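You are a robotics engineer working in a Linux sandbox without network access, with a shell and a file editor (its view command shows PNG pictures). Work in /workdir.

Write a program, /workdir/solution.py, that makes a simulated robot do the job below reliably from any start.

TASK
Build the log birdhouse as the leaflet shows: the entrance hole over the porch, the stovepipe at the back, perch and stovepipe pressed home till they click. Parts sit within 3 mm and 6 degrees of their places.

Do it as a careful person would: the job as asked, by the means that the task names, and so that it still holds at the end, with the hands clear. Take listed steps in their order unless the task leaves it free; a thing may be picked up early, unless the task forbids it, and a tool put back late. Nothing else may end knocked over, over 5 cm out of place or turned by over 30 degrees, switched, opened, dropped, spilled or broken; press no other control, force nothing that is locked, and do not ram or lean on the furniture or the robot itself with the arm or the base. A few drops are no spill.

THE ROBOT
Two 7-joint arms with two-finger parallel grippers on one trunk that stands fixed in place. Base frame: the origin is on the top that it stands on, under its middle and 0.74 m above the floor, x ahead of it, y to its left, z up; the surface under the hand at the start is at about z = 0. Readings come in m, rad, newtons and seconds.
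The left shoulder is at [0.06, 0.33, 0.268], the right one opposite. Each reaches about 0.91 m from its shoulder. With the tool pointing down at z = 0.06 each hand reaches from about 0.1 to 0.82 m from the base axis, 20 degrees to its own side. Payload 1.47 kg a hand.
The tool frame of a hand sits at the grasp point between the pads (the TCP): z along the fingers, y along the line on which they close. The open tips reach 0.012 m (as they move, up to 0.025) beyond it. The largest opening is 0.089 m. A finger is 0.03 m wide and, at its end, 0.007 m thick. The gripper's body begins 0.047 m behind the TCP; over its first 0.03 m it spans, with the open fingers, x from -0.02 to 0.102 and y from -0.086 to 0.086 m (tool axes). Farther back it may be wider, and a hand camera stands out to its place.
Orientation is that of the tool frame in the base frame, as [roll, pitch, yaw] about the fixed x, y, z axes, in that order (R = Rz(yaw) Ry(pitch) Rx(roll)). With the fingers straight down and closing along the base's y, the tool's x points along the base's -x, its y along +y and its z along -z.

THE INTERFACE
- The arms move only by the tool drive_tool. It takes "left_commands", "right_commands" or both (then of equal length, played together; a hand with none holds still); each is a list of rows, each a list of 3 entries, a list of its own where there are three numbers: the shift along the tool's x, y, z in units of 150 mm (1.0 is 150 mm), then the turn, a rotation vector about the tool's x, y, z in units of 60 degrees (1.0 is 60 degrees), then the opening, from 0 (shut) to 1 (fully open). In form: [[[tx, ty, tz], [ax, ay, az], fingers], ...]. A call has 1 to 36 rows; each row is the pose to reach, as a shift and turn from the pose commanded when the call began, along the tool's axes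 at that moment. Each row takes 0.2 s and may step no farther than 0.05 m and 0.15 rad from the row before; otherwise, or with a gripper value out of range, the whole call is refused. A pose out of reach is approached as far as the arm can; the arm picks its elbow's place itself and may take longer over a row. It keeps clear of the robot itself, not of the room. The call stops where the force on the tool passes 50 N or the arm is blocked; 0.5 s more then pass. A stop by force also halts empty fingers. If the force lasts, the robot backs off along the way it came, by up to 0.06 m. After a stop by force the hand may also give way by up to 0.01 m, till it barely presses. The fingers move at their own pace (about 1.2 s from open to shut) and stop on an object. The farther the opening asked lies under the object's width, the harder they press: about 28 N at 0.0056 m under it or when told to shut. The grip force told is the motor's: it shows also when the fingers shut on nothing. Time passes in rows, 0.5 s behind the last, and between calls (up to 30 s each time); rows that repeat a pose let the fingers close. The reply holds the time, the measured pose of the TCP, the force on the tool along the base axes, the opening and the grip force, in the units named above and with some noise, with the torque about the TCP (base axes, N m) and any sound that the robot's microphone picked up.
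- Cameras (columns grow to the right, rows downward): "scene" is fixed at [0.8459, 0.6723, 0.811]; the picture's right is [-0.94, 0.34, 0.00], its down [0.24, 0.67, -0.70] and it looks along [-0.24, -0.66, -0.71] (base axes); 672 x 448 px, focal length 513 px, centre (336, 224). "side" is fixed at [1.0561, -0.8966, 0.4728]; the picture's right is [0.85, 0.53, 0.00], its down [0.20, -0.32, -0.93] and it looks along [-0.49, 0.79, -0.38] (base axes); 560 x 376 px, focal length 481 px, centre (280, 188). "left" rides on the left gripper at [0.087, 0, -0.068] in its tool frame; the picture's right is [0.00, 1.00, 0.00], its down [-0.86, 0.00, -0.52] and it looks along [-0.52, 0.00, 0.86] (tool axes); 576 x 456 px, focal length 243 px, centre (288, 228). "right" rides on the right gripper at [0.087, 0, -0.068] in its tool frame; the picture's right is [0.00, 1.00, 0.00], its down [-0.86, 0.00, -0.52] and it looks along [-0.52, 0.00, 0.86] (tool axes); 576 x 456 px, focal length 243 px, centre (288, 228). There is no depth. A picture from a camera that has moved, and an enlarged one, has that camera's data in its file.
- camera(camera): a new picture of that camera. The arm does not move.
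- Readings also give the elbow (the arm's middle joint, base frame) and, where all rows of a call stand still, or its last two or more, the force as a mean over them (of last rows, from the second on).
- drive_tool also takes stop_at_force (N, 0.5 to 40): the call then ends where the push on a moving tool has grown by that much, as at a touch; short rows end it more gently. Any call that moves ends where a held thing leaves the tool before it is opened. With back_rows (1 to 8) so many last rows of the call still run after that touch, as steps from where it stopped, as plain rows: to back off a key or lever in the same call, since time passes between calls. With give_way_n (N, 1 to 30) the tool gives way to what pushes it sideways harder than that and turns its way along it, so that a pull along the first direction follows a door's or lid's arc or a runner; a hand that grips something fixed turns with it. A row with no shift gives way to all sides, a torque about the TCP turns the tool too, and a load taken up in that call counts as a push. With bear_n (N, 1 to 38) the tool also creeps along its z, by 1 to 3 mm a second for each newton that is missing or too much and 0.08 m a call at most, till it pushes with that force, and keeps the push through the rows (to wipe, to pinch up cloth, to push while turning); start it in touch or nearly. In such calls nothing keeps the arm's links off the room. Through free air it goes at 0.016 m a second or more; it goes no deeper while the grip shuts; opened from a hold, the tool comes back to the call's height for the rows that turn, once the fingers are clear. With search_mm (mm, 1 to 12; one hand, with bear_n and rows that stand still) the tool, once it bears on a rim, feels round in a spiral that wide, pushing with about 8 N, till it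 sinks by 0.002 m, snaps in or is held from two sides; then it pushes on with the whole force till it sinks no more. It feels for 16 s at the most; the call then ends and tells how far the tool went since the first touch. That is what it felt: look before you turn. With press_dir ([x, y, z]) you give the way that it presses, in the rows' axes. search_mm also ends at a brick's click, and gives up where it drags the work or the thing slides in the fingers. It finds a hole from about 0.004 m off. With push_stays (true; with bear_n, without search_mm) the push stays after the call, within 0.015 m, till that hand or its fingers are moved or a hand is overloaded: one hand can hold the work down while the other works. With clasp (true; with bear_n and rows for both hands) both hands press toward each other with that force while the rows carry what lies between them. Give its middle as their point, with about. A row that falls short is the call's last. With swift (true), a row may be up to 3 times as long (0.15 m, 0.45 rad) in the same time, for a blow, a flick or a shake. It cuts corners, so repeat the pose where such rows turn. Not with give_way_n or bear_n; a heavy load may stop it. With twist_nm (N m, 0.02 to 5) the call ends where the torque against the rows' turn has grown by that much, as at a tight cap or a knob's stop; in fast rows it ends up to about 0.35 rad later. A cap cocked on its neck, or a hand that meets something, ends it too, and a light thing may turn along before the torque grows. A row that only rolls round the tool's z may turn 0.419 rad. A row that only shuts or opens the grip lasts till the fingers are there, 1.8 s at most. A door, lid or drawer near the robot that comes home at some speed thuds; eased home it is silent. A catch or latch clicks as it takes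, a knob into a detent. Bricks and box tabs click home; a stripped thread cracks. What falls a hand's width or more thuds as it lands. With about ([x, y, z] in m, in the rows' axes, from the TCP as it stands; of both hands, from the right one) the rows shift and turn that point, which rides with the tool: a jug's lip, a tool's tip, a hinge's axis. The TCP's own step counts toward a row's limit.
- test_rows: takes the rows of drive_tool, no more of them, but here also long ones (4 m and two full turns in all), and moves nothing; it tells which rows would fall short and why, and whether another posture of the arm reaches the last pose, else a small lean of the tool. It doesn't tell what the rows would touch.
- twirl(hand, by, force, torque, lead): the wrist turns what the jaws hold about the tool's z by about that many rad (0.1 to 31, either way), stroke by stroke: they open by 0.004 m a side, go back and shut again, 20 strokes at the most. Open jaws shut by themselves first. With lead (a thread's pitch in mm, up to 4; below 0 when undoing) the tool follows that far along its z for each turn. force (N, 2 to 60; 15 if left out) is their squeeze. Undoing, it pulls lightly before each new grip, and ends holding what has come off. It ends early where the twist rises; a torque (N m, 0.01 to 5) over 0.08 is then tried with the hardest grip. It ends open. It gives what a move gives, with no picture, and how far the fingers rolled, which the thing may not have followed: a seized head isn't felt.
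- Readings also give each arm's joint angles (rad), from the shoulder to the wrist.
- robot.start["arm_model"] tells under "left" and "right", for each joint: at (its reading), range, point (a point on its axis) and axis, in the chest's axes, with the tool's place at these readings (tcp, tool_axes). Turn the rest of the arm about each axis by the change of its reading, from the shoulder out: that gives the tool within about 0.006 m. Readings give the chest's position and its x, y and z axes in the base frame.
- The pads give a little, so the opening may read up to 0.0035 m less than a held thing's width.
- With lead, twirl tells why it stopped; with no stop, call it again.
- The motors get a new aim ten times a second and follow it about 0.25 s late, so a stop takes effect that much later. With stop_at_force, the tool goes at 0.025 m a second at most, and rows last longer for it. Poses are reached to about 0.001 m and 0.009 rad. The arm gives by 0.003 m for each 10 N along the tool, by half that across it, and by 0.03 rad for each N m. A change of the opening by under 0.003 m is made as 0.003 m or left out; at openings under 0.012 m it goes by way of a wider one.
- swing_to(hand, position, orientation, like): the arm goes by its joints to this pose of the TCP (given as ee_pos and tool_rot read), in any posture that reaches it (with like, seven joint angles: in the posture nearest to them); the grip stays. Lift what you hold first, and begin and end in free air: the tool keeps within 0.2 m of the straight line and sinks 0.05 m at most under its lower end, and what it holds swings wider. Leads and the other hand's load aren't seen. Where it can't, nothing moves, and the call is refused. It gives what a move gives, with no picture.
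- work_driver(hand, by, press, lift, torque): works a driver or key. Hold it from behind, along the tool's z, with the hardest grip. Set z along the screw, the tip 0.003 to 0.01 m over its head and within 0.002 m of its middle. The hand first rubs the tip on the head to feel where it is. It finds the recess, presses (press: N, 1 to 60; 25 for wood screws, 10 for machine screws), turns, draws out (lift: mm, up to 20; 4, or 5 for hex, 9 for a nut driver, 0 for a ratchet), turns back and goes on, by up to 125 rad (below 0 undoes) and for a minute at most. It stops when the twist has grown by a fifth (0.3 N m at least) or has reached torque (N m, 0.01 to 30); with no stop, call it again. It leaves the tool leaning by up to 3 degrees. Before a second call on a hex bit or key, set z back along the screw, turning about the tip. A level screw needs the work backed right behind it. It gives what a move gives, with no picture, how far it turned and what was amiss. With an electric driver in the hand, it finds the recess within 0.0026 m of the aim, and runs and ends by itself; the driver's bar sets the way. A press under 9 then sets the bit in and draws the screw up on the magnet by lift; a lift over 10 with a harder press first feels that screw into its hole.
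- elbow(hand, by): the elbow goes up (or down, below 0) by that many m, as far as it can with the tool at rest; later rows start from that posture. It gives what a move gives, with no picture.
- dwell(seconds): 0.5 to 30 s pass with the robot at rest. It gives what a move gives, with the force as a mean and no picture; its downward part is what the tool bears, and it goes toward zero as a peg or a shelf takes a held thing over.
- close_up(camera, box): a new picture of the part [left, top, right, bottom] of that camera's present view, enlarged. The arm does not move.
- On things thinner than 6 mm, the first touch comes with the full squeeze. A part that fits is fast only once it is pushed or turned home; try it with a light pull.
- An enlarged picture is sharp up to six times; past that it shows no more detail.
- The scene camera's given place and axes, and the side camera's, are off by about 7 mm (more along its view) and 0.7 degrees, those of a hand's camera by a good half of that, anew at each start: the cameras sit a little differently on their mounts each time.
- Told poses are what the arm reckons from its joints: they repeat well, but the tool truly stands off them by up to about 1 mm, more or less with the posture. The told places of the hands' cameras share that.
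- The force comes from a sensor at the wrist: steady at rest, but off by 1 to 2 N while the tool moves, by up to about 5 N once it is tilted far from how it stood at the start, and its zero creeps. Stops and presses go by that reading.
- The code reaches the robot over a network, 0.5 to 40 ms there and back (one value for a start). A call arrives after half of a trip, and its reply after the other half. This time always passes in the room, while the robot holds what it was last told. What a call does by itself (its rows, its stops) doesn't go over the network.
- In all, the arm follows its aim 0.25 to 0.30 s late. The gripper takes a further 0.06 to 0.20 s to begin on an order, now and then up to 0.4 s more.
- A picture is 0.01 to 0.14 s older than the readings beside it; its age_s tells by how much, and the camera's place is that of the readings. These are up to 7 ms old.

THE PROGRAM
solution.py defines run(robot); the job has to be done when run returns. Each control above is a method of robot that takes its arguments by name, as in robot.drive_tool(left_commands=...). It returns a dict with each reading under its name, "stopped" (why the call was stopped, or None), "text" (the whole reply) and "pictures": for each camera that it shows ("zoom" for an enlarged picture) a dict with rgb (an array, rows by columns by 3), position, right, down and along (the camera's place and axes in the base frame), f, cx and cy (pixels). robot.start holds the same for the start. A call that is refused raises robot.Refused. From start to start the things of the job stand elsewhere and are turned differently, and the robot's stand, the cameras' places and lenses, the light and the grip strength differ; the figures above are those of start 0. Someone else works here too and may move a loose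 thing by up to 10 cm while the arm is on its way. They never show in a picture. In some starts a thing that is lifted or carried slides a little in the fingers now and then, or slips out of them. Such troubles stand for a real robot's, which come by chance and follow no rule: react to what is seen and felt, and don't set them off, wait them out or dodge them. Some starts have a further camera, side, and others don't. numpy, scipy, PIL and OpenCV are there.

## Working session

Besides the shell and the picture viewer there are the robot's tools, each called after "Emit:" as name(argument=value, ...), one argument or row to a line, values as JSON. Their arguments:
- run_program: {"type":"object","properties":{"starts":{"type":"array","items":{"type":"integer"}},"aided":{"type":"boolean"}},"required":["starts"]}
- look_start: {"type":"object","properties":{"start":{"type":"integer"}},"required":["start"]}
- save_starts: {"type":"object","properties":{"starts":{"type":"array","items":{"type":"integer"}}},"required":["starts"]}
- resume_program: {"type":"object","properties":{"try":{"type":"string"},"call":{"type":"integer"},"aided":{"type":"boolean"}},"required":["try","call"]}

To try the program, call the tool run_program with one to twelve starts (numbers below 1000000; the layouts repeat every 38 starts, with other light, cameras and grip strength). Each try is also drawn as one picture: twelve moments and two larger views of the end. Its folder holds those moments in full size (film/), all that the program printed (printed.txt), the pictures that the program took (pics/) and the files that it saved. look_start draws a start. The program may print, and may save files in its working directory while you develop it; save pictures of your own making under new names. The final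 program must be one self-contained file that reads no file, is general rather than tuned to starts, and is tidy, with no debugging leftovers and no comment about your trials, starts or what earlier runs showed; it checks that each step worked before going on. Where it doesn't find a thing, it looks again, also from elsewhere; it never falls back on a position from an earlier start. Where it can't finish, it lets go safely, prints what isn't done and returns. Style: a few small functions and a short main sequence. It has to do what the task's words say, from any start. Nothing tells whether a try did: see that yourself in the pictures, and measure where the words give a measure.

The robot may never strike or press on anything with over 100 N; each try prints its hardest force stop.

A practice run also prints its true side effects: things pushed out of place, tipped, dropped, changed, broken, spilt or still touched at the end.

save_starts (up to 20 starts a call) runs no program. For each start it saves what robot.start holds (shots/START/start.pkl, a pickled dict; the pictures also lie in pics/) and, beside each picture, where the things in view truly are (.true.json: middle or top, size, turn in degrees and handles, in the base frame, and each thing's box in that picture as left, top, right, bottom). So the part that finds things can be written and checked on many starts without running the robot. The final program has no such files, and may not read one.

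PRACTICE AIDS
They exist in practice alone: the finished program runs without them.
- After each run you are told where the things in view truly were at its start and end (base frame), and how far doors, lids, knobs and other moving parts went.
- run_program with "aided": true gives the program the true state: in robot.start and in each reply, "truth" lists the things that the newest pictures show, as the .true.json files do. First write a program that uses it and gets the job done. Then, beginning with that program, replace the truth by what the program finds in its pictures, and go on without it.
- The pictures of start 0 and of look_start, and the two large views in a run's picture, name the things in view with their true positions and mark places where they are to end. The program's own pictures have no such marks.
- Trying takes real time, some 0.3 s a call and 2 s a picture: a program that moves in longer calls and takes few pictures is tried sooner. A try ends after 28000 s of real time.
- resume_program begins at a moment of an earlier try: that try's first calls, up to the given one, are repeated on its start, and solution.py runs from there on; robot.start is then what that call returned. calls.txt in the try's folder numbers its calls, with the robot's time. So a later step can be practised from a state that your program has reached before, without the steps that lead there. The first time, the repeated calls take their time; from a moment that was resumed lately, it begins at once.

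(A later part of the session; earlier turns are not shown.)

View /workdir/v/ends.png

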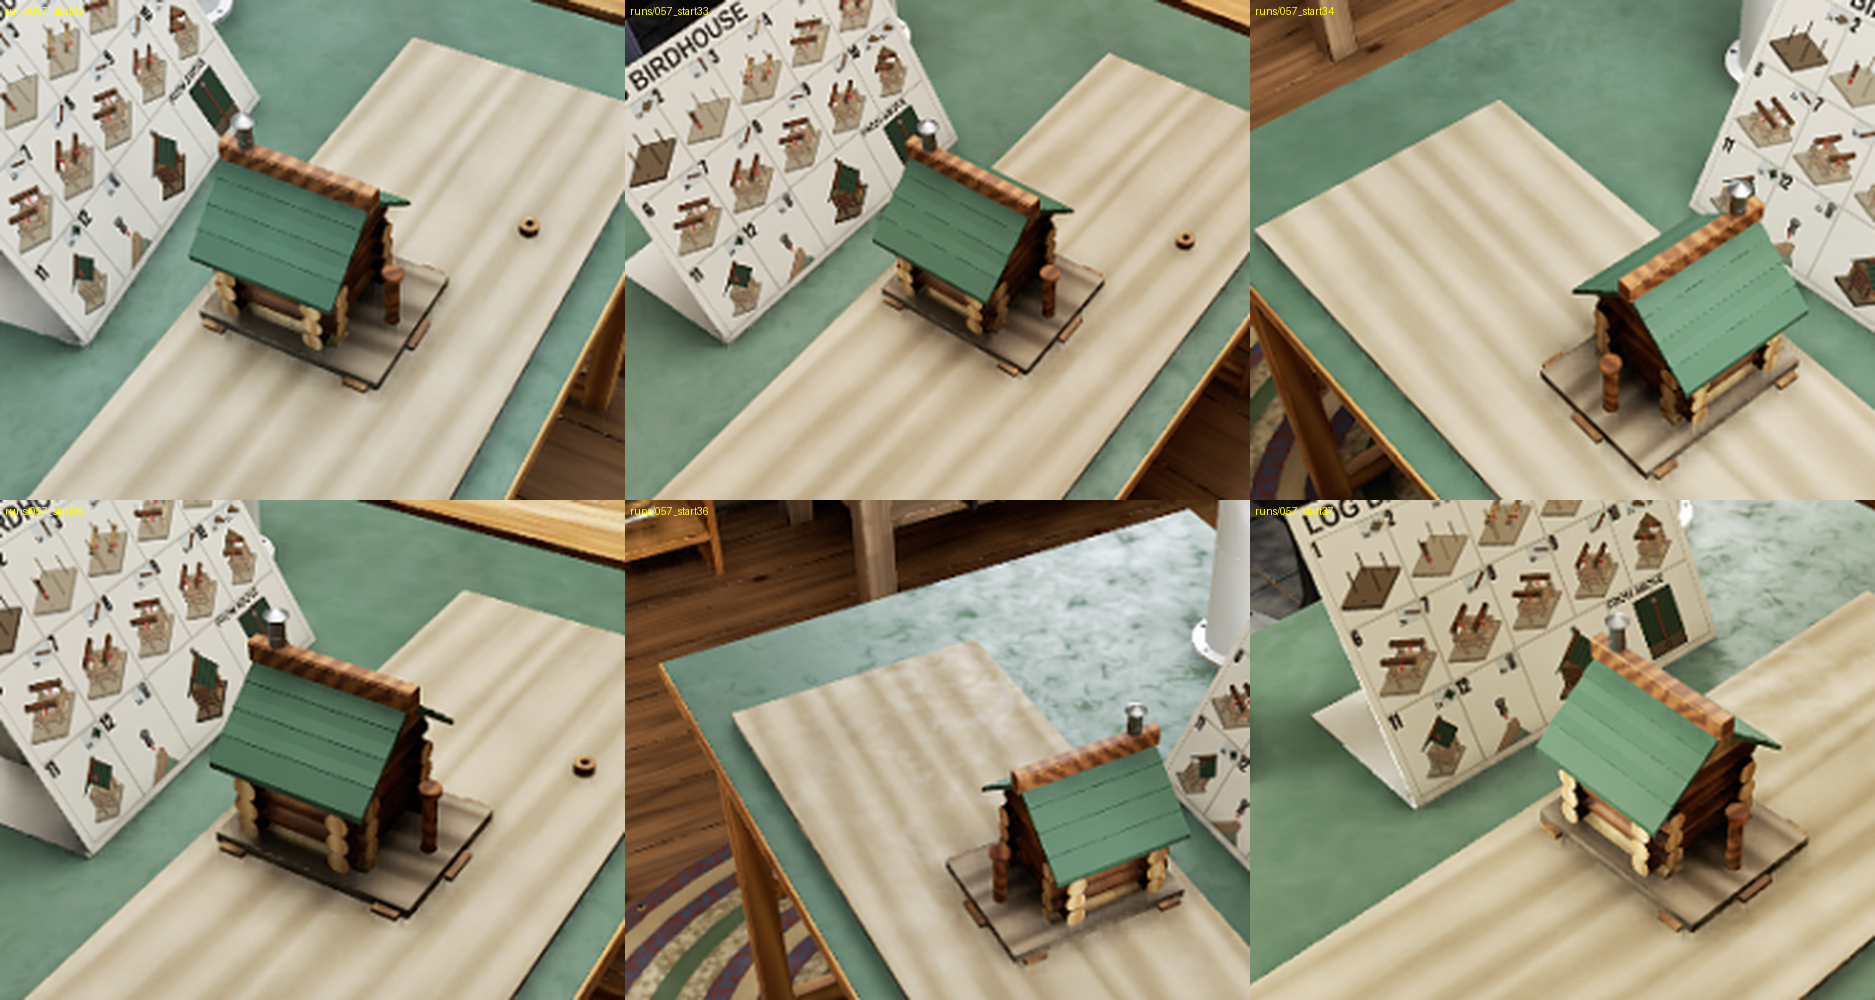

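```bash
cd /workdir && grep -n "is not where it was" -B32 -A6 solution.py | sed -n 1,120p; cat pv.py; awk '{print $4}' runs/057_start37/calls.txt | sort | uniq -c; ls runs/057_start37/film
```

```text
1191-            view.cover(self.others(part))
1192-        shape, rolls = part.shape, part.kind == 'log'
1193-        free = align(shape, part.pose, views, np.multiply(SPREAD[part.kind], 0.3), (10, 6, 4, 3, 2))
1194-        if part.kind in ('log', 'sill') and support(shape, free, views) < 0.8:
1195-            free = align(shape, end_to_end(shape, free, views), views, np.multiply(SPREAD[part.kind], 0.3), (3, 2))
1196-        flat = self.lying(part, *free[:2, 3], heading(free))
1197-        tries = [(0, 0, (6, 4, 3, 2, 1.5))] + [(x, y, (3, 2, 1.5)) for x, y in NEARBY]
1198-        lies = [max((align(shape, flat @ shift(x, y), views, (3, 3, 0.3, 0.1, 0.1, 3), reaches)
1199-                     for x, y, reaches in tries), key=lambda pose: evidence(shape, pose, views))]
1200-        overs = ROLLED.get(part.kind, [])
1201-        if rolls:
1202-            overs = [turn('x', roll(part.pose)), hole_to_eye(shape, flat, views)] + overs
1203-        lies += [align(shape, flat @ over, views, (3, 3, 0.3, 8, 0.1, 3), (4, 3, 2, 1.5), inv(over)) for over in overs]
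1204-        scores = [evidence(shape, pose, views) + 15 * dark_holes(shape, pose, views) for pose in lies]
1205-        scores[:2] = [score + share * (30 + abs(score)) for score, share in zip(scores, (0.15, 0.08 * rolls))]
1206-        flat = lies[np.argmax(scores)]
1207-        even = np.ptp(self.floor[cells_of(carry(flat, part_skin(part.kind, 9) * (1, 0.1 if rolls else 1, 1)))]) < 1
1208-        alike = rolls or flat[2, :3] @ free[2, :3] > 0.7
1209-        lead = -1 if buried(part.kind, flat, relief(self.others(part))) else 0.25 if even and alike else 0.03
1210-        part.pose = flat if support(shape, flat, views) + lead >= support(shape, free, views) else free
1211-        if rolls:
1212-            part.pose = unrolled(part.pose) @ turn('x', roll(part.pose))
1213-        return support(shape, part.pose, views)
1214-
1215-    def side_views(self, part):
1216-        """Slanting pictures of both faces of a gable or of the roof."""
1217-        yaw = heading(part.pose)
1218-        views = [self.look(part.pose[:3, 3] + (0, 0, 50), 230, [yaw + side + k for k in (0, 20, -20)], 52)
1219-                 for side in (90, -90)]
1220-        views = [view for view in views if view]
1221-        if not views or self.refine(part, views) < 0.5:
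1222-            self.lose(part)
1223:            raise Trouble(f'the {part.kind} is not where it was')
1224-        return views
1225-
1226-
1227-def entrance(gable, views):
1228-    """How much the gable's face changes along its grain where the entrance hole would be, in all of the views."""
1229-    changes = []
--
1372-
1373-
1374-def next_move(bench, parts, seat):
1375-    """A move that seats one of the parts, or else one that prepares for that; None if no grasp serves."""
1376-    parts = sorted(parts, key=lambda part: norm(part.pose[:2, 3] - seat[:2, 3]))
1377-    goals, move = seats(parts[0].kind, seat), None
1378-    if parts[0].overturned:
1379-        return turn_over(bench.arms, parts[0], bench.clutter(parts[0])) or clear_way(bench, parts[0], seat)
1380-    for part in parts:
1381-        move = cheapest(bench.arms, part, goals, bench.clutter(part), move.cost if move else 30) or move
1382-        if move and move.cost < 3.5:
1383-            break
1384-    if move:
1385-        move.seat = seat
1386-    for part in parts:
1387-        if not move or (move.seat is seat and move.part is part and move.cost > 7 + 3 * (part.kind in PLUGS)):
1388-            move = detour(bench, part, goals, move) or move
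1389-    for part in parts:
1390-        move = move or clear_way(bench, part, seat)
1391-    return move
1392-
1393-
1394-# ---------------------------------------------------------------- handling parts
1395-
1396-def confirm(bench, move):
1397-    """Makes sure that the part is still where the move was planned for, and corrects for small errors."""
1398-    part, before, view = move.part, move.part.pose, move.arm.picture()
1399-    view.cover(bench.others(part))
1400-    if len(marks(part.shape, part.pose, [view])) >= 30 and bench.refine(part, [view]) < 0.5:
1401-        bench.lose(part)
1402-    distance, angle = apart(move.origin, part.pose)
1403-    if part not in bench.parts or distance > 4 or angle > 8:
1404:        raise Trouble(f'the {part.kind} is not where it was')
1405-    if part.kind == 'log' and move.grip:
1406-        move.grasp = turn('x', roll(before) - roll(part.pose)) @ move.grasp
1407-
1408-
1409-def fetch(bench, move):
1410-    """Grips the part and lifts it a little. A sill is widest at the bottom, so the fingertips feel for the board."""
import glob,cv2,numpy as np,sys
run=sys.argv[1];lo=int(sys.argv[2]);n=int(sys.argv[3]) if len(sys.argv)>3 else 9
cs=[int(l.split()[0]) for l in open(run+'/calls.txt') if l.split()[-1] in('camera','close_up')]
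fs=sorted((f for f in glob.glob(run+'/pics/*.png') if not f.split('/')[-1].startswith('000')),key=lambda f:int(f.split('/')[-1].split('_')[0]))
ims=[]
for c in [c for c in cs if c>=lo][:n]:
    k=len(fs)-len(cs)+cs.index(c);im=cv2.resize(cv2.imread(fs[k]),(576,456))
    cv2.putText(im,str(c)+' '+fs[k].split('_')[-1][0],(8,28),0,.9,(255,0,255),2);ims.append(im)
while len(ims)%3: ims.append(ims[0]*0)
cv2.imwrite('/workdir/v/a.png',np.vstack([np.hstack(ims[i:i+3]) for i in range(0,len(ims),3)]))
    157 camera
      8 close_up
    422 drive_tool
    111 swing_to
00_0s.png
01_47s.png
02_70s.png
03_142s.png
04_200s.png
05_250s.png
06_350s.png
07_434s.png
08_597s.png
09_888s.png
10_986s.png
11_1109s.png
```

View /workdir/runs/057_start37/film.png

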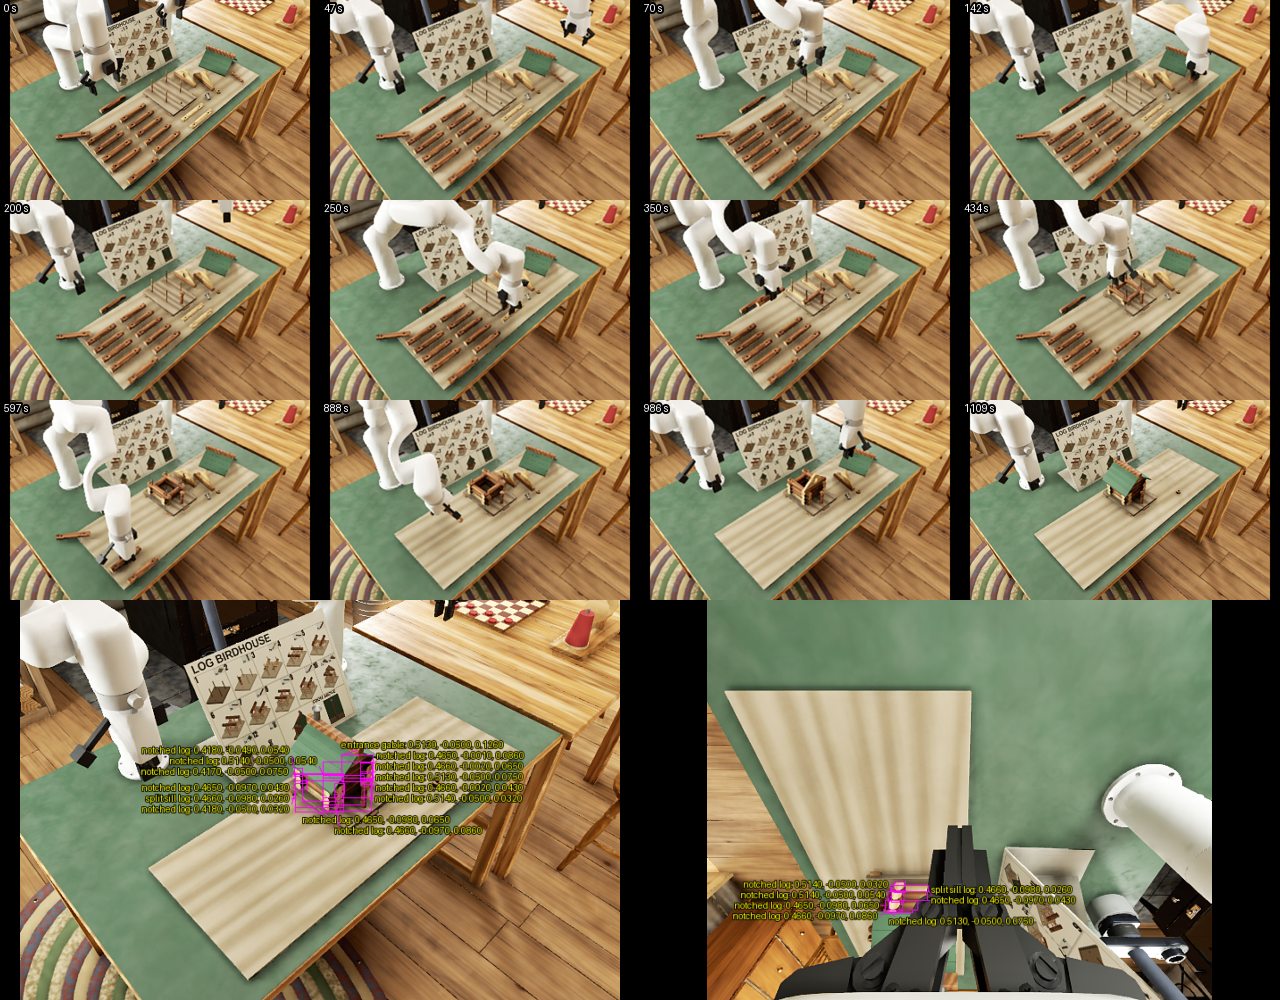

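```bash
cd /workdir && awk '$2>590 && $2<900 && ($4=="camera"||$4=="close_up")' runs/057_start37/calls.txt | tr '\n' ';'; echo; C=$(awk '$2>660 && $4=="camera"{print $1; exit}' runs/057_start37/calls.txt); echo $C; python3 pv.py runs/057_start37 $C 12; python3 -c "
import cv2
a=cv2.imread('v/a.png'); cv2.imwrite('v/a.png', cv2.resize(a,None,fx=.8,fy=.8,interpolation=cv2.INTER_AREA))"
```

```text
409 591.3 s camera;414 598.1 s camera;419 604.2 s camera;421 605.7 s camera;429 617.0 s camera;434 627.0 s camera;436 628.5 s camera;441 635.2 s camera;446 641.5 s camera;448 643.0 s camera;450 644.5 s camera;452 646.0 s camera;460 657.5 s camera;465 667.7 s camera;470 674.2 s camera;475 680.5 s camera;477 681.9 s camera;485 692.5 s camera;488 721.0 s camera;490 722.7 s camera;498 733.7 s camera;501 737.1 s camera;504 740.6 s camera;507 746.4 s camera;510 780.2 s camera;513 811.0 s camera;515 812.4 s camera;519 843.9 s camera;523 875.7 s camera;525 877.1 s camera;530 883.9 s camera;534 889.2 s camera;536 890.6 s camera;
465
```

View /workdir/v/a.png

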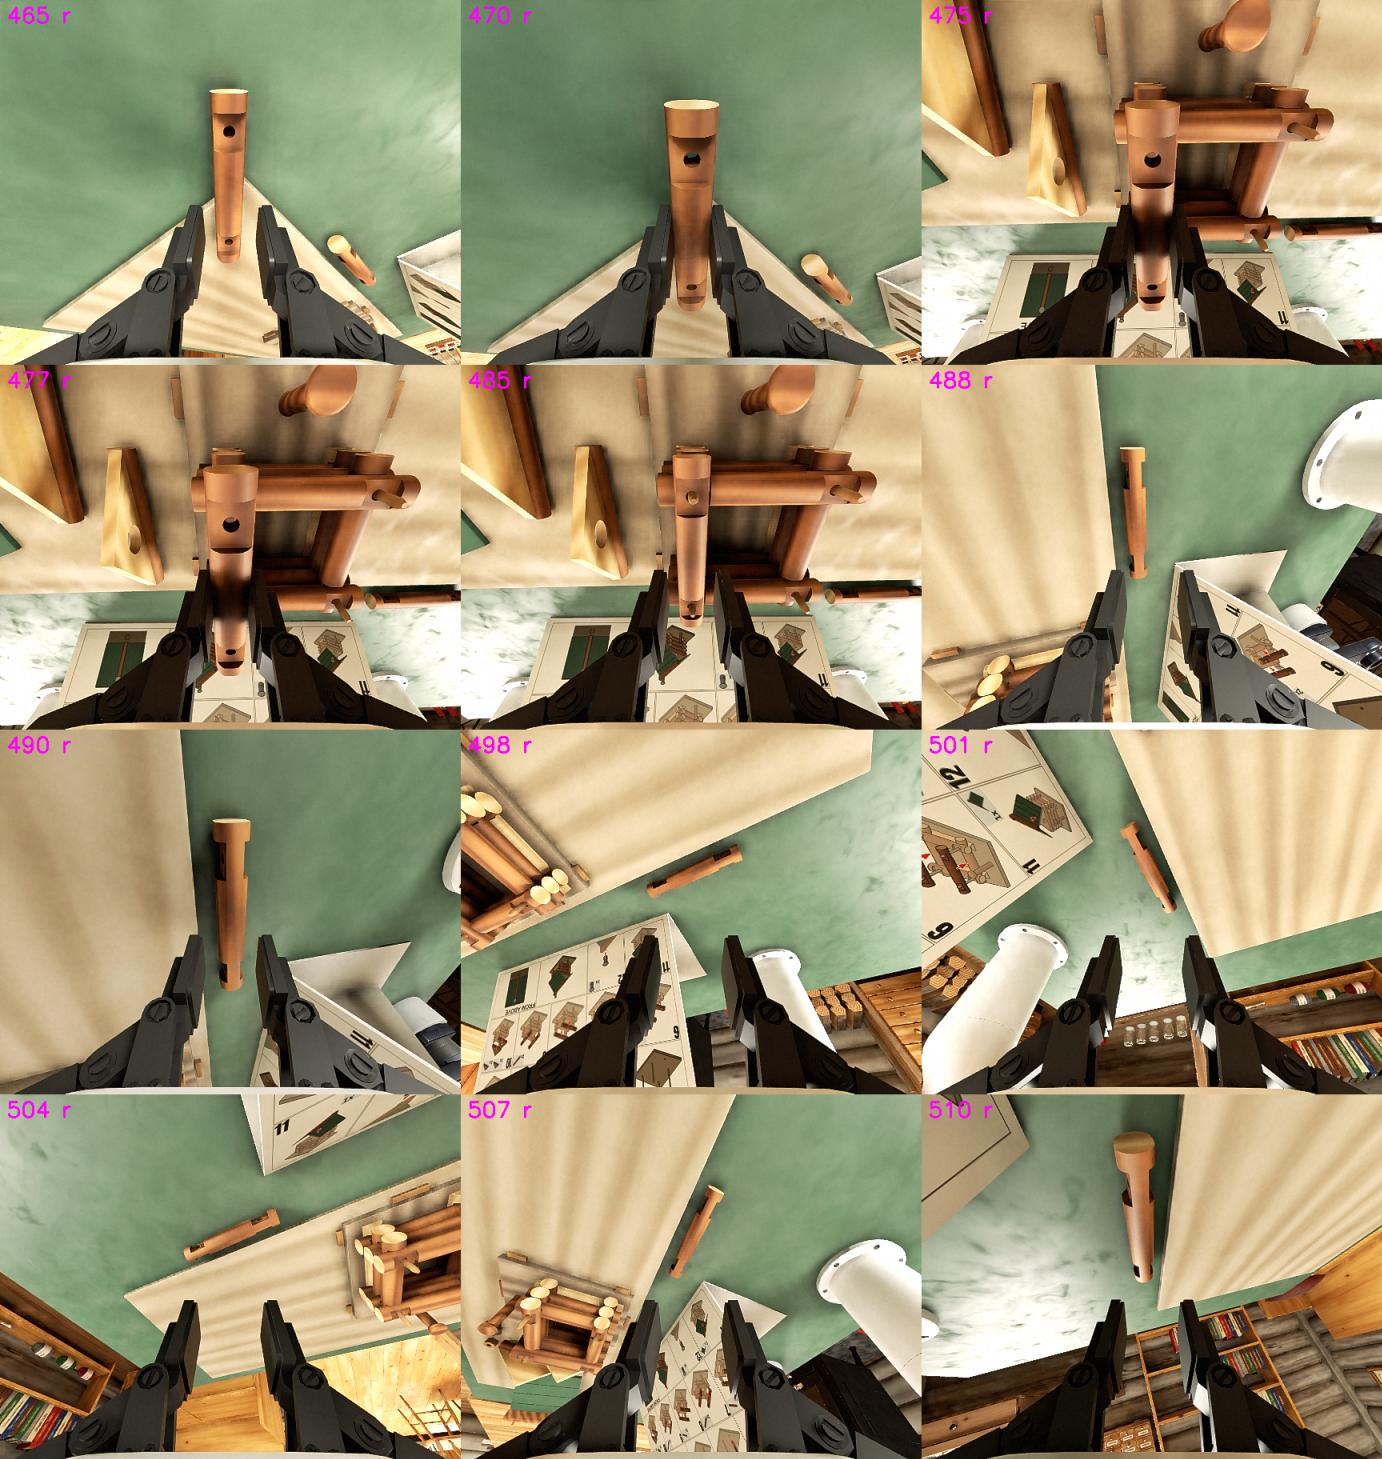

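```bash
cd /workdir && python3 pv.py runs/057_start37 510 9; python3 -c "
import cv2
a=cv2.imread('v/a.png'); cv2.imwrite('v/a.png', cv2.resize(a,None,fx=.85,fy=.85,interpolation=cv2.INTER_AREA))"; sed -n 1405,1470p solution.py
```

```text
    if part.kind == 'log' and move.grip:
        move.grasp = turn('x', roll(before) - roll(part.pose)) @ move.grasp


def fetch(bench, move):
    """Grips the part and lifts it a little. A sill is widest at the bottom, so the fingertips feel for the board."""
    arm, part = move.arm, move.part
    bench.tried.append(part.pose @ move.grasp)
    bench.travel(arm, part.pose @ move.grasp @ shift(z=-BACK), opening=move.opening)
    for _ in range(2):
        confirm(bench, move)
        tool = part.pose @ move.grasp
        if apart(arm.aim, tool @ shift(z=-BACK))[0] < 1.5:
            break
        arm.slide(tool @ shift(z=-BACK), rest=2)
    deeper, bench.handling = 3 * (part.kind == 'sill'), move
    if arm.feel(tool @ shift(z=-4), 6) > 1 or arm.feel(tool @ shift(z=deeper), 4, 1) > 2 + deeper:
        raise Trouble(f'the fingers met something beside the {part.kind}')
    arm.grip(0)
    check_grip(move)
    arm.move(arm.rows(shift(z=12) @ tool, 4), rest=2)
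    measure_grasp(bench, move)


def overhangs(bench, sill):
    """Whether the sill slopes over the board's front edge, where it is hard to grip."""
    lying = bench.lying(sill, *sill.pose[:2, 3], heading(sill.pose))
    return lying[0, 3] > bench.base.pose[0, 3] + FRONT - 10 and lying[2, 2] < 0.995


def rakings(bench, sill):
    """The path that draws the sill against the board's edge, and then up over it."""
    (x, y), edge = sill.pose[:2, 3], bench.base.pose[0, 3] + FRONT
    return [[shift(x + 21, y, 3), shift(edge + 12, y, 3), shift(edge + 4, y, 12), shift(edge - 14, y, 12)]]


def shoves(bench, part):
    """The straight paths along which the part can be pushed, on what it lies on, to where a hand could grip it."""
    points, clutter, paths = carry(part.pose, part_skin(part.kind, 2.5)), bench.clutter(part), []
    heap = np.maximum(bench.floor, relief(bench.others(part)))
    for yaw, length in itertools.product(range(0, 360, 90), (10, 16, 40, 70)):
        line = shift(*points.mean(0)) @ turn('z', heading(part.pose) + yaw)
        met = carry(inv(line), points)
        met = met[np.abs(met[:, 1]) < 7]
        start = line @ shift(met[:, 0].max(), 0, met[met[:, 0] > met[:, 0].max() - 3, 2].mean() - 3)
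        start[2, 3] = max(start[2, 3], bench.floor[cells_of((start @ shift(15))[:3, 3])] + 2.5)
        poses = np.array([line @ shift(-x) @ inv(line) @ part.pose for x in np.linspace(0, length, 8)])
        if (poses[-1, 0, 3] < 738 and np.ptp(bench.floor[cells_of(poses[:, :3, 3])]) < 1
                and not any(buried(part.kind, pose, heap) for pose in poses[1:])
                and can_grip(bench.arms, Part(part.kind, poses[-1]), clutter)):
            paths.append([start @ shift(x) for x in np.linspace(8, -length, 4)])
    return paths


def pushers():
    """Costs and poses of a shut hand, reckoned from the corner of its fingertips that leads toward -x."""
    tips, costs, tools = np.concatenate([corners[corners[:, 2] > 15] for corners, _ in pads(0)]), [], []
    for pitch, lean, flip in itertools.product(both(20, 30, 40), both(5, 10, 20, 30), (0, 180)):
        tool = turn('y', lean) @ turn('x', pitch) @ turn('z', flip) @ DOWN
        corners = carry(tool, tips)
        costs.append(abs(pitch) / 30 + abs(lean) / 5)
        tools.append(shift(-corners[:, 0].min(), -corners[:, 1].mean(), -corners[:, 2].min()) @ tool)
    return np.array(costs), np.array(tools)


def push(bench, part, paths):
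```

View /workdir/v/a.png

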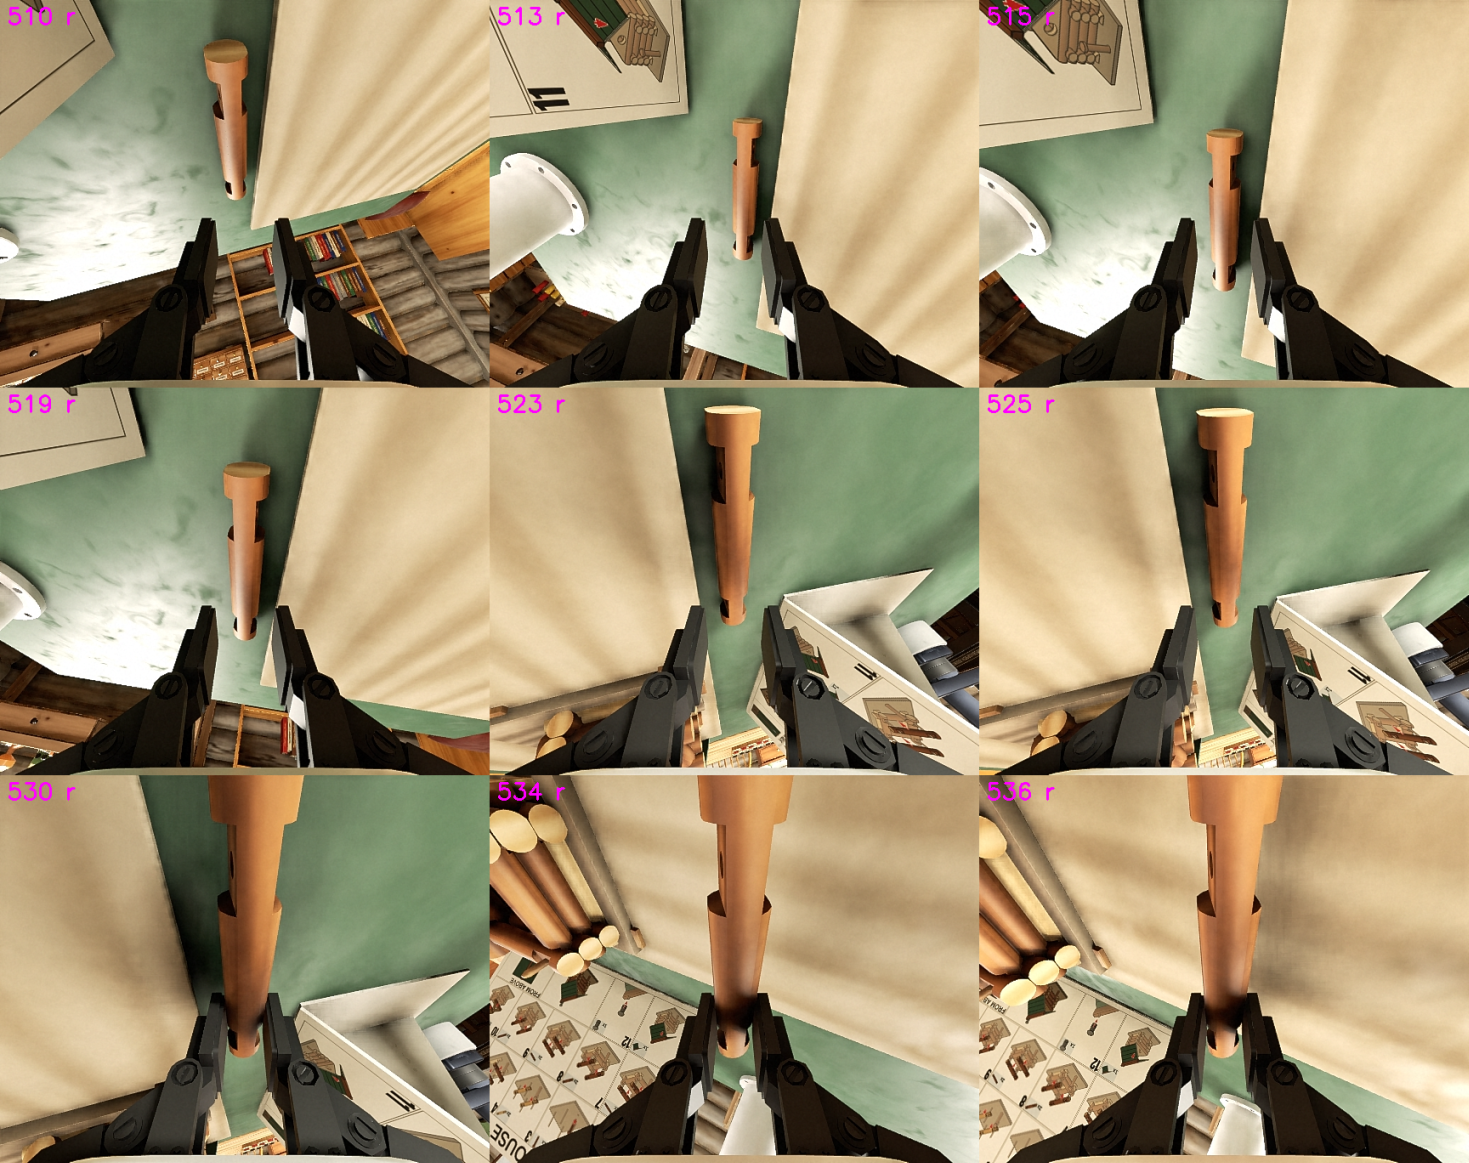

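Emit:
run_program(
  starts=[82,83,84,85,86,87,88,89,90,91,92,93],
)

```text
start 82: the simulator could not run this start; take another

start 83: the program did not end by itself; ended at 87 s after 67 calls; force stops 0; side effects: none; picture: runs/058_start83/film.png
truly, at the start (base frame, m): split sill log middle [0.676, 0.101, 0.014], turned -96.0 degrees; split sill log middle [0.634, 0.0, 0.014], turned 90.0 degrees; notched log middle [0.697, -0.159, 0.02], turned 75.0 degrees; notched log middle [0.67, -0.37, 0.02], turned 90.0 degrees; notched log middle [0.616, -0.2, 0.02], turned 90.0 degrees; notched log middle [0.616, -0.37, 0.02], turned 90.0 degrees; notched log middle [0.562, -0.2, 0.02], turned 90.0 degrees; notched log middle [0.562, -0.37, 0.02], turned 90.0 degrees; notched log middle [0.508, -0.2, 0.02], turned 90.0 degrees; notched log middle [0.508, -0.37, 0.02], turned 90.0 degrees; notched log middle [0.454, -0.2, 0.02], turned 90.0 degrees; notched log middle [0.454, -0.37, 0.02], turned 90.0 degrees; notched log middle [0.375, -0.174, 0.02], turned 69.0 degrees; notched log middle [0.4, -0.37, 0.02], turned 90.0 degrees; entrance gable middle [0.465, 0.135, 0.049], turned -180.0 degrees; plain gable middle [0.517, 0.249, 0.049], turned 6.0 degrees
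truly, at the end (base frame, m): split sill log middle [0.676, 0.101, 0.014], turned -96.0 degrees; split sill log middle [0.634, 0.0, 0.014], turned 90.0 degrees; notched log middle [0.697, -0.159, 0.02], turned 75.0 degrees; notched log middle [0.67, -0.37, 0.02], turned 90.0 degrees; notched log middle [0.616, -0.2, 0.02], turned 90.0 degrees; notched log middle [0.616, -0.37, 0.02], turned 90.0 degrees; notched log middle [0.562, -0.2, 0.02], turned 90.0 degrees; notched log middle [0.562, -0.37, 0.02], turned 90.0 degrees; notched log middle [0.508, -0.2, 0.02], turned 90.0 degrees; notched log middle [0.508, -0.37, 0.02], turned 90.0 degrees; notched log middle [0.454, -0.2, 0.02], turned 90.0 degrees; notched log middle [0.454, -0.37, 0.02], turned 90.0 degrees; notched log middle [0.375, -0.174, 0.02], turned 69.0 degrees; notched log middle [0.4, -0.37, 0.02], turned 90.0 degrees; entrance gable middle [0.465, 0.135, 0.049], turned -180.0 degrees; plain gable middle [0.517, 0.249, 0.049], turned 6.0 degrees

start 84: the simulator could not run this start; take another

start 85: the simulator could not run this start; take another

start 86: the simulator could not run this start; take another

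start 87: the simulator could not run this start; take another

start 88: the simulator could not run this start; take another

start 89: the simulator could not run this start; take another

start 90: the program ran to its end; ended at 1347 s after 748 calls; force stops 0; side effects: none; picture: runs/058_start90/film.png
truly, at the start (base frame, m): split sill log middle [0.686, -0.05, 0.014], turned 90.0 degrees; split sill log middle [0.624, -0.07, 0.014], turned 93.0 degrees; notched log middle [0.67, -0.25, 0.02], turned 90.0 degrees; notched log middle [0.672, -0.467, 0.02], turned -85.0 degrees; notched log middle [0.616, -0.25, 0.02], turned 90.0 degrees; notched log middle [0.616, -0.42, 0.02], turned 90.0 degrees; notched log middle [0.562, -0.25, 0.02], turned 90.0 degrees; notched log middle [0.562, -0.42, 0.02], turned 90.0 degrees; notched log middle [0.508, -0.25, 0.02], turned 90.0 degrees; notched log middle [0.508, -0.42, 0.02], turned 90.0 degrees; notched log middle [0.454, -0.25, 0.02], turned 90.0 degrees; notched log middle [0.454, -0.42, 0.02], turned 90.0 degrees; notched log middle [0.337, -0.281, 0.011], turned -86.0 degrees; notched log middle [0.4, -0.42, 0.02], turned 90.0 degrees; entrance gable middle [0.586, 0.144, 0.049], turned 102.0 degrees; plain gable middle [0.465, 0.145, 0.049], turned -180.0 degrees
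truly, at the end (base frame, m): split sill log middle [0.466, -0.099, 0.026], turned 0.0 degrees; split sill log middle [0.465, -0.002, 0.026], turned -179.0 degrees; notched log middle [0.514, -0.05, 0.054], turned 91.0 degrees; notched log middle [0.466, -0.098, 0.086], turned -179.0 degrees; notched log middle [0.466, -0.098, 0.043], turned -180.0 degrees; notched log middle [0.465, -0.002, 0.086], turned -180.0 degrees; notched log middle [0.465, -0.002, 0.043], turned 0.0 degrees; notched log middle [0.513, -0.051, 0.075], turned -89.0 degrees; notched log middle [0.513, -0.05, 0.032], turned -90.0 degrees; notched log middle [0.466, -0.098, 0.065], turned -179.0 degrees; notched log middle [0.417, -0.051, 0.032], turned 91.0 degrees; notched log middle [0.465, -0.002, 0.065], turned -180.0 degrees; notched log middle [0.417, -0.05, 0.054], turned -90.0 degrees; notched log middle [0.418, -0.051, 0.075], turned -90.0 degrees; entrance gable middle [0.514, -0.05, 0.126], turned 90.0 degrees; plain gable middle [0.417, -0.051, 0.126], turned 90.0 degrees
sill: the sill sits oddly in the fingers

start 91: the simulator could not run this start; take another

start 92: the simulator could not run this start; take another

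start 93: the program ran to its end; ended at 900 s after 588 calls; force stops 0; side effects: none; picture: runs/058_start93/film.png
truly, at the start (base frame, m): split sill log middle [0.686, -0.05, 0.014], turned 90.0 degrees; split sill log middle [0.634, -0.05, 0.014], turned 90.0 degrees; notched log middle [0.687, -0.211, 0.02], turned -69.0 degrees; notched log middle [0.67, -0.42, 0.02], turned 90.0 degrees; notched log middle [0.616, -0.25, 0.02], turned 90.0 degrees; notched log middle [0.616, -0.42, 0.02], turned 90.0 degrees; notched log middle [0.562, -0.25, 0.02], turned 90.0 degrees; notched log middle [0.562, -0.42, 0.02], turned 90.0 degrees; notched log middle [0.508, -0.25, 0.02], turned 90.0 degrees; notched log middle [0.508, -0.42, 0.02], turned 90.0 degrees; notched log middle [0.454, -0.25, 0.02], turned 90.0 degrees; notched log middle [0.448, -0.427, 0.02], turned 88.0 degrees; notched log middle [0.4, -0.25, 0.02], turned 90.0 degrees; notched log middle [0.4, -0.42, 0.02], turned 90.0 degrees; entrance gable middle [0.586, 0.148, 0.049], turned -85.0 degrees; plain gable middle [0.393, 0.118, 0.049], turned 105.0 degrees
truly, at the end (base frame, m): split sill log middle [0.465, -0.002, 0.026], turned 0.0 degrees; split sill log middle [0.465, -0.098, 0.026], turned 0.0 degrees; notched log middle [0.418, -0.051, 0.054], turned 90.0 degrees; notched log middle [0.465, -0.099, 0.086], turned -180.0 degrees; notched log middle [0.514, -0.051, 0.054], turned -90.0 degrees; notched log middle [0.465, -0.002, 0.086], turned -180.0 degrees; notched log middle [0.465, -0.099, 0.043], turned 0.0 degrees; notched log middle [0.514, -0.05, 0.075], turned -90.0 degrees; notched log middle [0.513, -0.05, 0.032], turned -90.0 degrees; notched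 log middle [0.466, -0.002, 0.065], turned 180.0 degrees; notched log middle [0.465, -0.002, 0.043], turned 0.0 degrees; notched log middle [0.417, -0.051, 0.075], turned -90.0 degrees; notched log middle [0.417, -0.051, 0.032], turned 90.0 degrees; notched log middle [0.465, -0.099, 0.065], turned -180.0 degrees; entrance gable middle [0.514, -0.05, 0.126], turned -90.0 degrees; plain gable middle [0.417, -0.05, 0.126], turned 90.0 degrees
```

```bash
cd /workdir; ls -d runs/058*; for d in runs/058*; do echo == $d; ls $d | tr '\n' ' '; echo; cat $d/printed.txt 2>/dev/null | tail -5; tail -3 $d/calls.txt 2>/dev/null; done; ls -la --time-style=full-iso runs/058_start83 runs/058_start90 runs/058_start93; free -m; df -h /workdir /tmp; nproc; cat /sys/fs/cgroup/memory.max /sys/fs/cgroup/memory.peak /sys/fs/cgroup/memory.events 2>/dev/null; ps aux --sort=-rss | head -8
```

```text
runs/058_start82
runs/058_start83
runs/058_start84
runs/058_start85
runs/058_start86
runs/058_start87
runs/058_start88
runs/058_start89
runs/058_start90
runs/058_start91
runs/058_start92
runs/058_start93
== runs/058_start82
pics printed.txt solution.py 
== runs/058_start83
calls.txt film film.png pics printed.txt solution.py 
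65 85.7 s swing_to
66 86.7 s drive_tool
67 86.7 s camera
== runs/058_start84
pics printed.txt solution.py 
== runs/058_start85
pics printed.txt solution.py 
== runs/058_start86
pics printed.txt solution.py 
== runs/058_start87
pics printed.txt solution.py 
== runs/058_start88
pics printed.txt solution.py 
== runs/058_start89
pics printed.txt solution.py 
== runs/058_start90
calls.txt film film.png pics printed.txt solution.py 
sill: the sill sits oddly in the fingers
745 1343.8 s swing_to
746 1345.8 s swing_to
747 1347.0 s drive_tool
== runs/058_start91
pics printed.txt solution.py 
== runs/058_start92
pics printed.txt solution.py 
== runs/058_start93
calls.txt film film.png pics printed.txt solution.py 
586 896.8 s swing_to
587 899.0 s swing_to
588 900.1 s drive_tool
runs/058_start83:
total 1816
drwxr-xr-x   4 agent agent    4096 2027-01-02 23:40:59.479394254 +0000 .
drwxr-xr-x 160 agent agent    4096 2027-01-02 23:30:26.151363977 +0000 ..
-rw-r--r--   1 agent agent    1268 1970-01-01 00:00:00.000000000 +0000 calls.txt
drwxr-xr-x   2 agent agent    4096 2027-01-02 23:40:58.811394222 +0000 film
-rw-r--r--   1 agent agent 1744313 1970-01-01 00:00:00.000000000 +0000 film.png
drwxr-xr-x   2 agent agent    4096 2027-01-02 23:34:18.467375083 +0000 pics
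-rw-r--r--   1 agent agent       0 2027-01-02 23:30:09.023363158 +0000 printed.txt
-rw-r--r--   1 agent agent   90198 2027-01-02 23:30:08.703839187 +0000 solution.py

runs/058_start90:
total 2112
drwxr-xr-x   4 agent agent    4096 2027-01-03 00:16:43.307496742 +0000 .
drwxr-xr-x 160 agent agent    4096 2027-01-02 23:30:26.151363977 +0000 ..
-rw-r--r--   1 agent agent   16242 1970-01-01 00:00:00.000000000 +0000 calls.txt
drwxr-xr-x   2 agent agent    4096 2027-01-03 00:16:43.051496730 +0000 film
-rw-r--r--   1 agent agent 2018340 1970-01-01 00:00:00.000000000 +0000 film.png
drwxr-xr-x   2 agent agent   16384 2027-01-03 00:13:58.631488870 +0000 pics
-rw-r--r--   1 agent agent      41 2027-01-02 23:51:21.947424012 +0000 printed.txt
-rw-r--r--   1 agent agent   90198 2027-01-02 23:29:52.804386005 +0000 solution.py

runs/058_start93:
total 1980
drwxr-xr-x   4 agent agent    4096 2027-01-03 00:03:01.395457450 +0000 .
drwxr-xr-x 160 agent agent    4096 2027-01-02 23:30:26.151363977 +0000 ..
-rw-r--r--   1 agent agent   12619 1970-01-01 00:00:00.000000000 +0000 calls.txt
drwxr-xr-x   2 agent agent    4096 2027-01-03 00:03:01.335457447 +0000 film
-rw-r--r--   1 agent agent 1889676 1970-01-01 00:00:00.000000000 +0000 film.png
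drwxr-xr-x   2 agent agent   12288 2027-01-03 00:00:46.779451014 +0000 pics
-rw-r--r--   1 agent agent       0 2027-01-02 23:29:52.798876237 +0000 printed.txt
-rw-r--r--   1 agent agent   90198 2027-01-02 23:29:52.427730844 +0000 solution.py
               total        used        free      shared  buff/cache   available
Mem:            3984         374        3585          13         274        3610
Swap:              0           0           0
Filesystem      Size  Used Avail Use% Mounted on
/dev/vda        252G  9.4G   72G  12% /
/dev/vda        252G  9.4G   72G  12% /
2
USER       PID %CPU %MEM    VSZ   RSS TTY      STAT START   TIME COMMAND
root         1  0.3  0.3  67476 14928 ?        S<Ll Jan01   7:50 /process_api --firecracker-init --addr 0.0.0.0:2024 --max-ws-buffer-size 32768 --block-local-connections --log-vsock-port 5002 --control-vsock-port 5001 --listen-vsock-port 2024 --tcp-readiness-only --auth-required
agent    20129  0.0  0.1   7112  4228 ?        R    00:18   0:00 ps aux --sort=-rss
agent    20059  0.0  0.0   6240  3464 ?        S    00:18   0:00 bash /dev/fd/3
agent      451  0.0  0.0   6240  3400 ?        Ss   Jan01   0:01 bash /dev/fd/3
agent    20060  5.8  0.0   5980  3232 ?        S    00:18   0:00 bash /dev/fd/3
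agent    20130  0.0  0.0   7696  3224 ?        S    00:18   0:00 head -8
```

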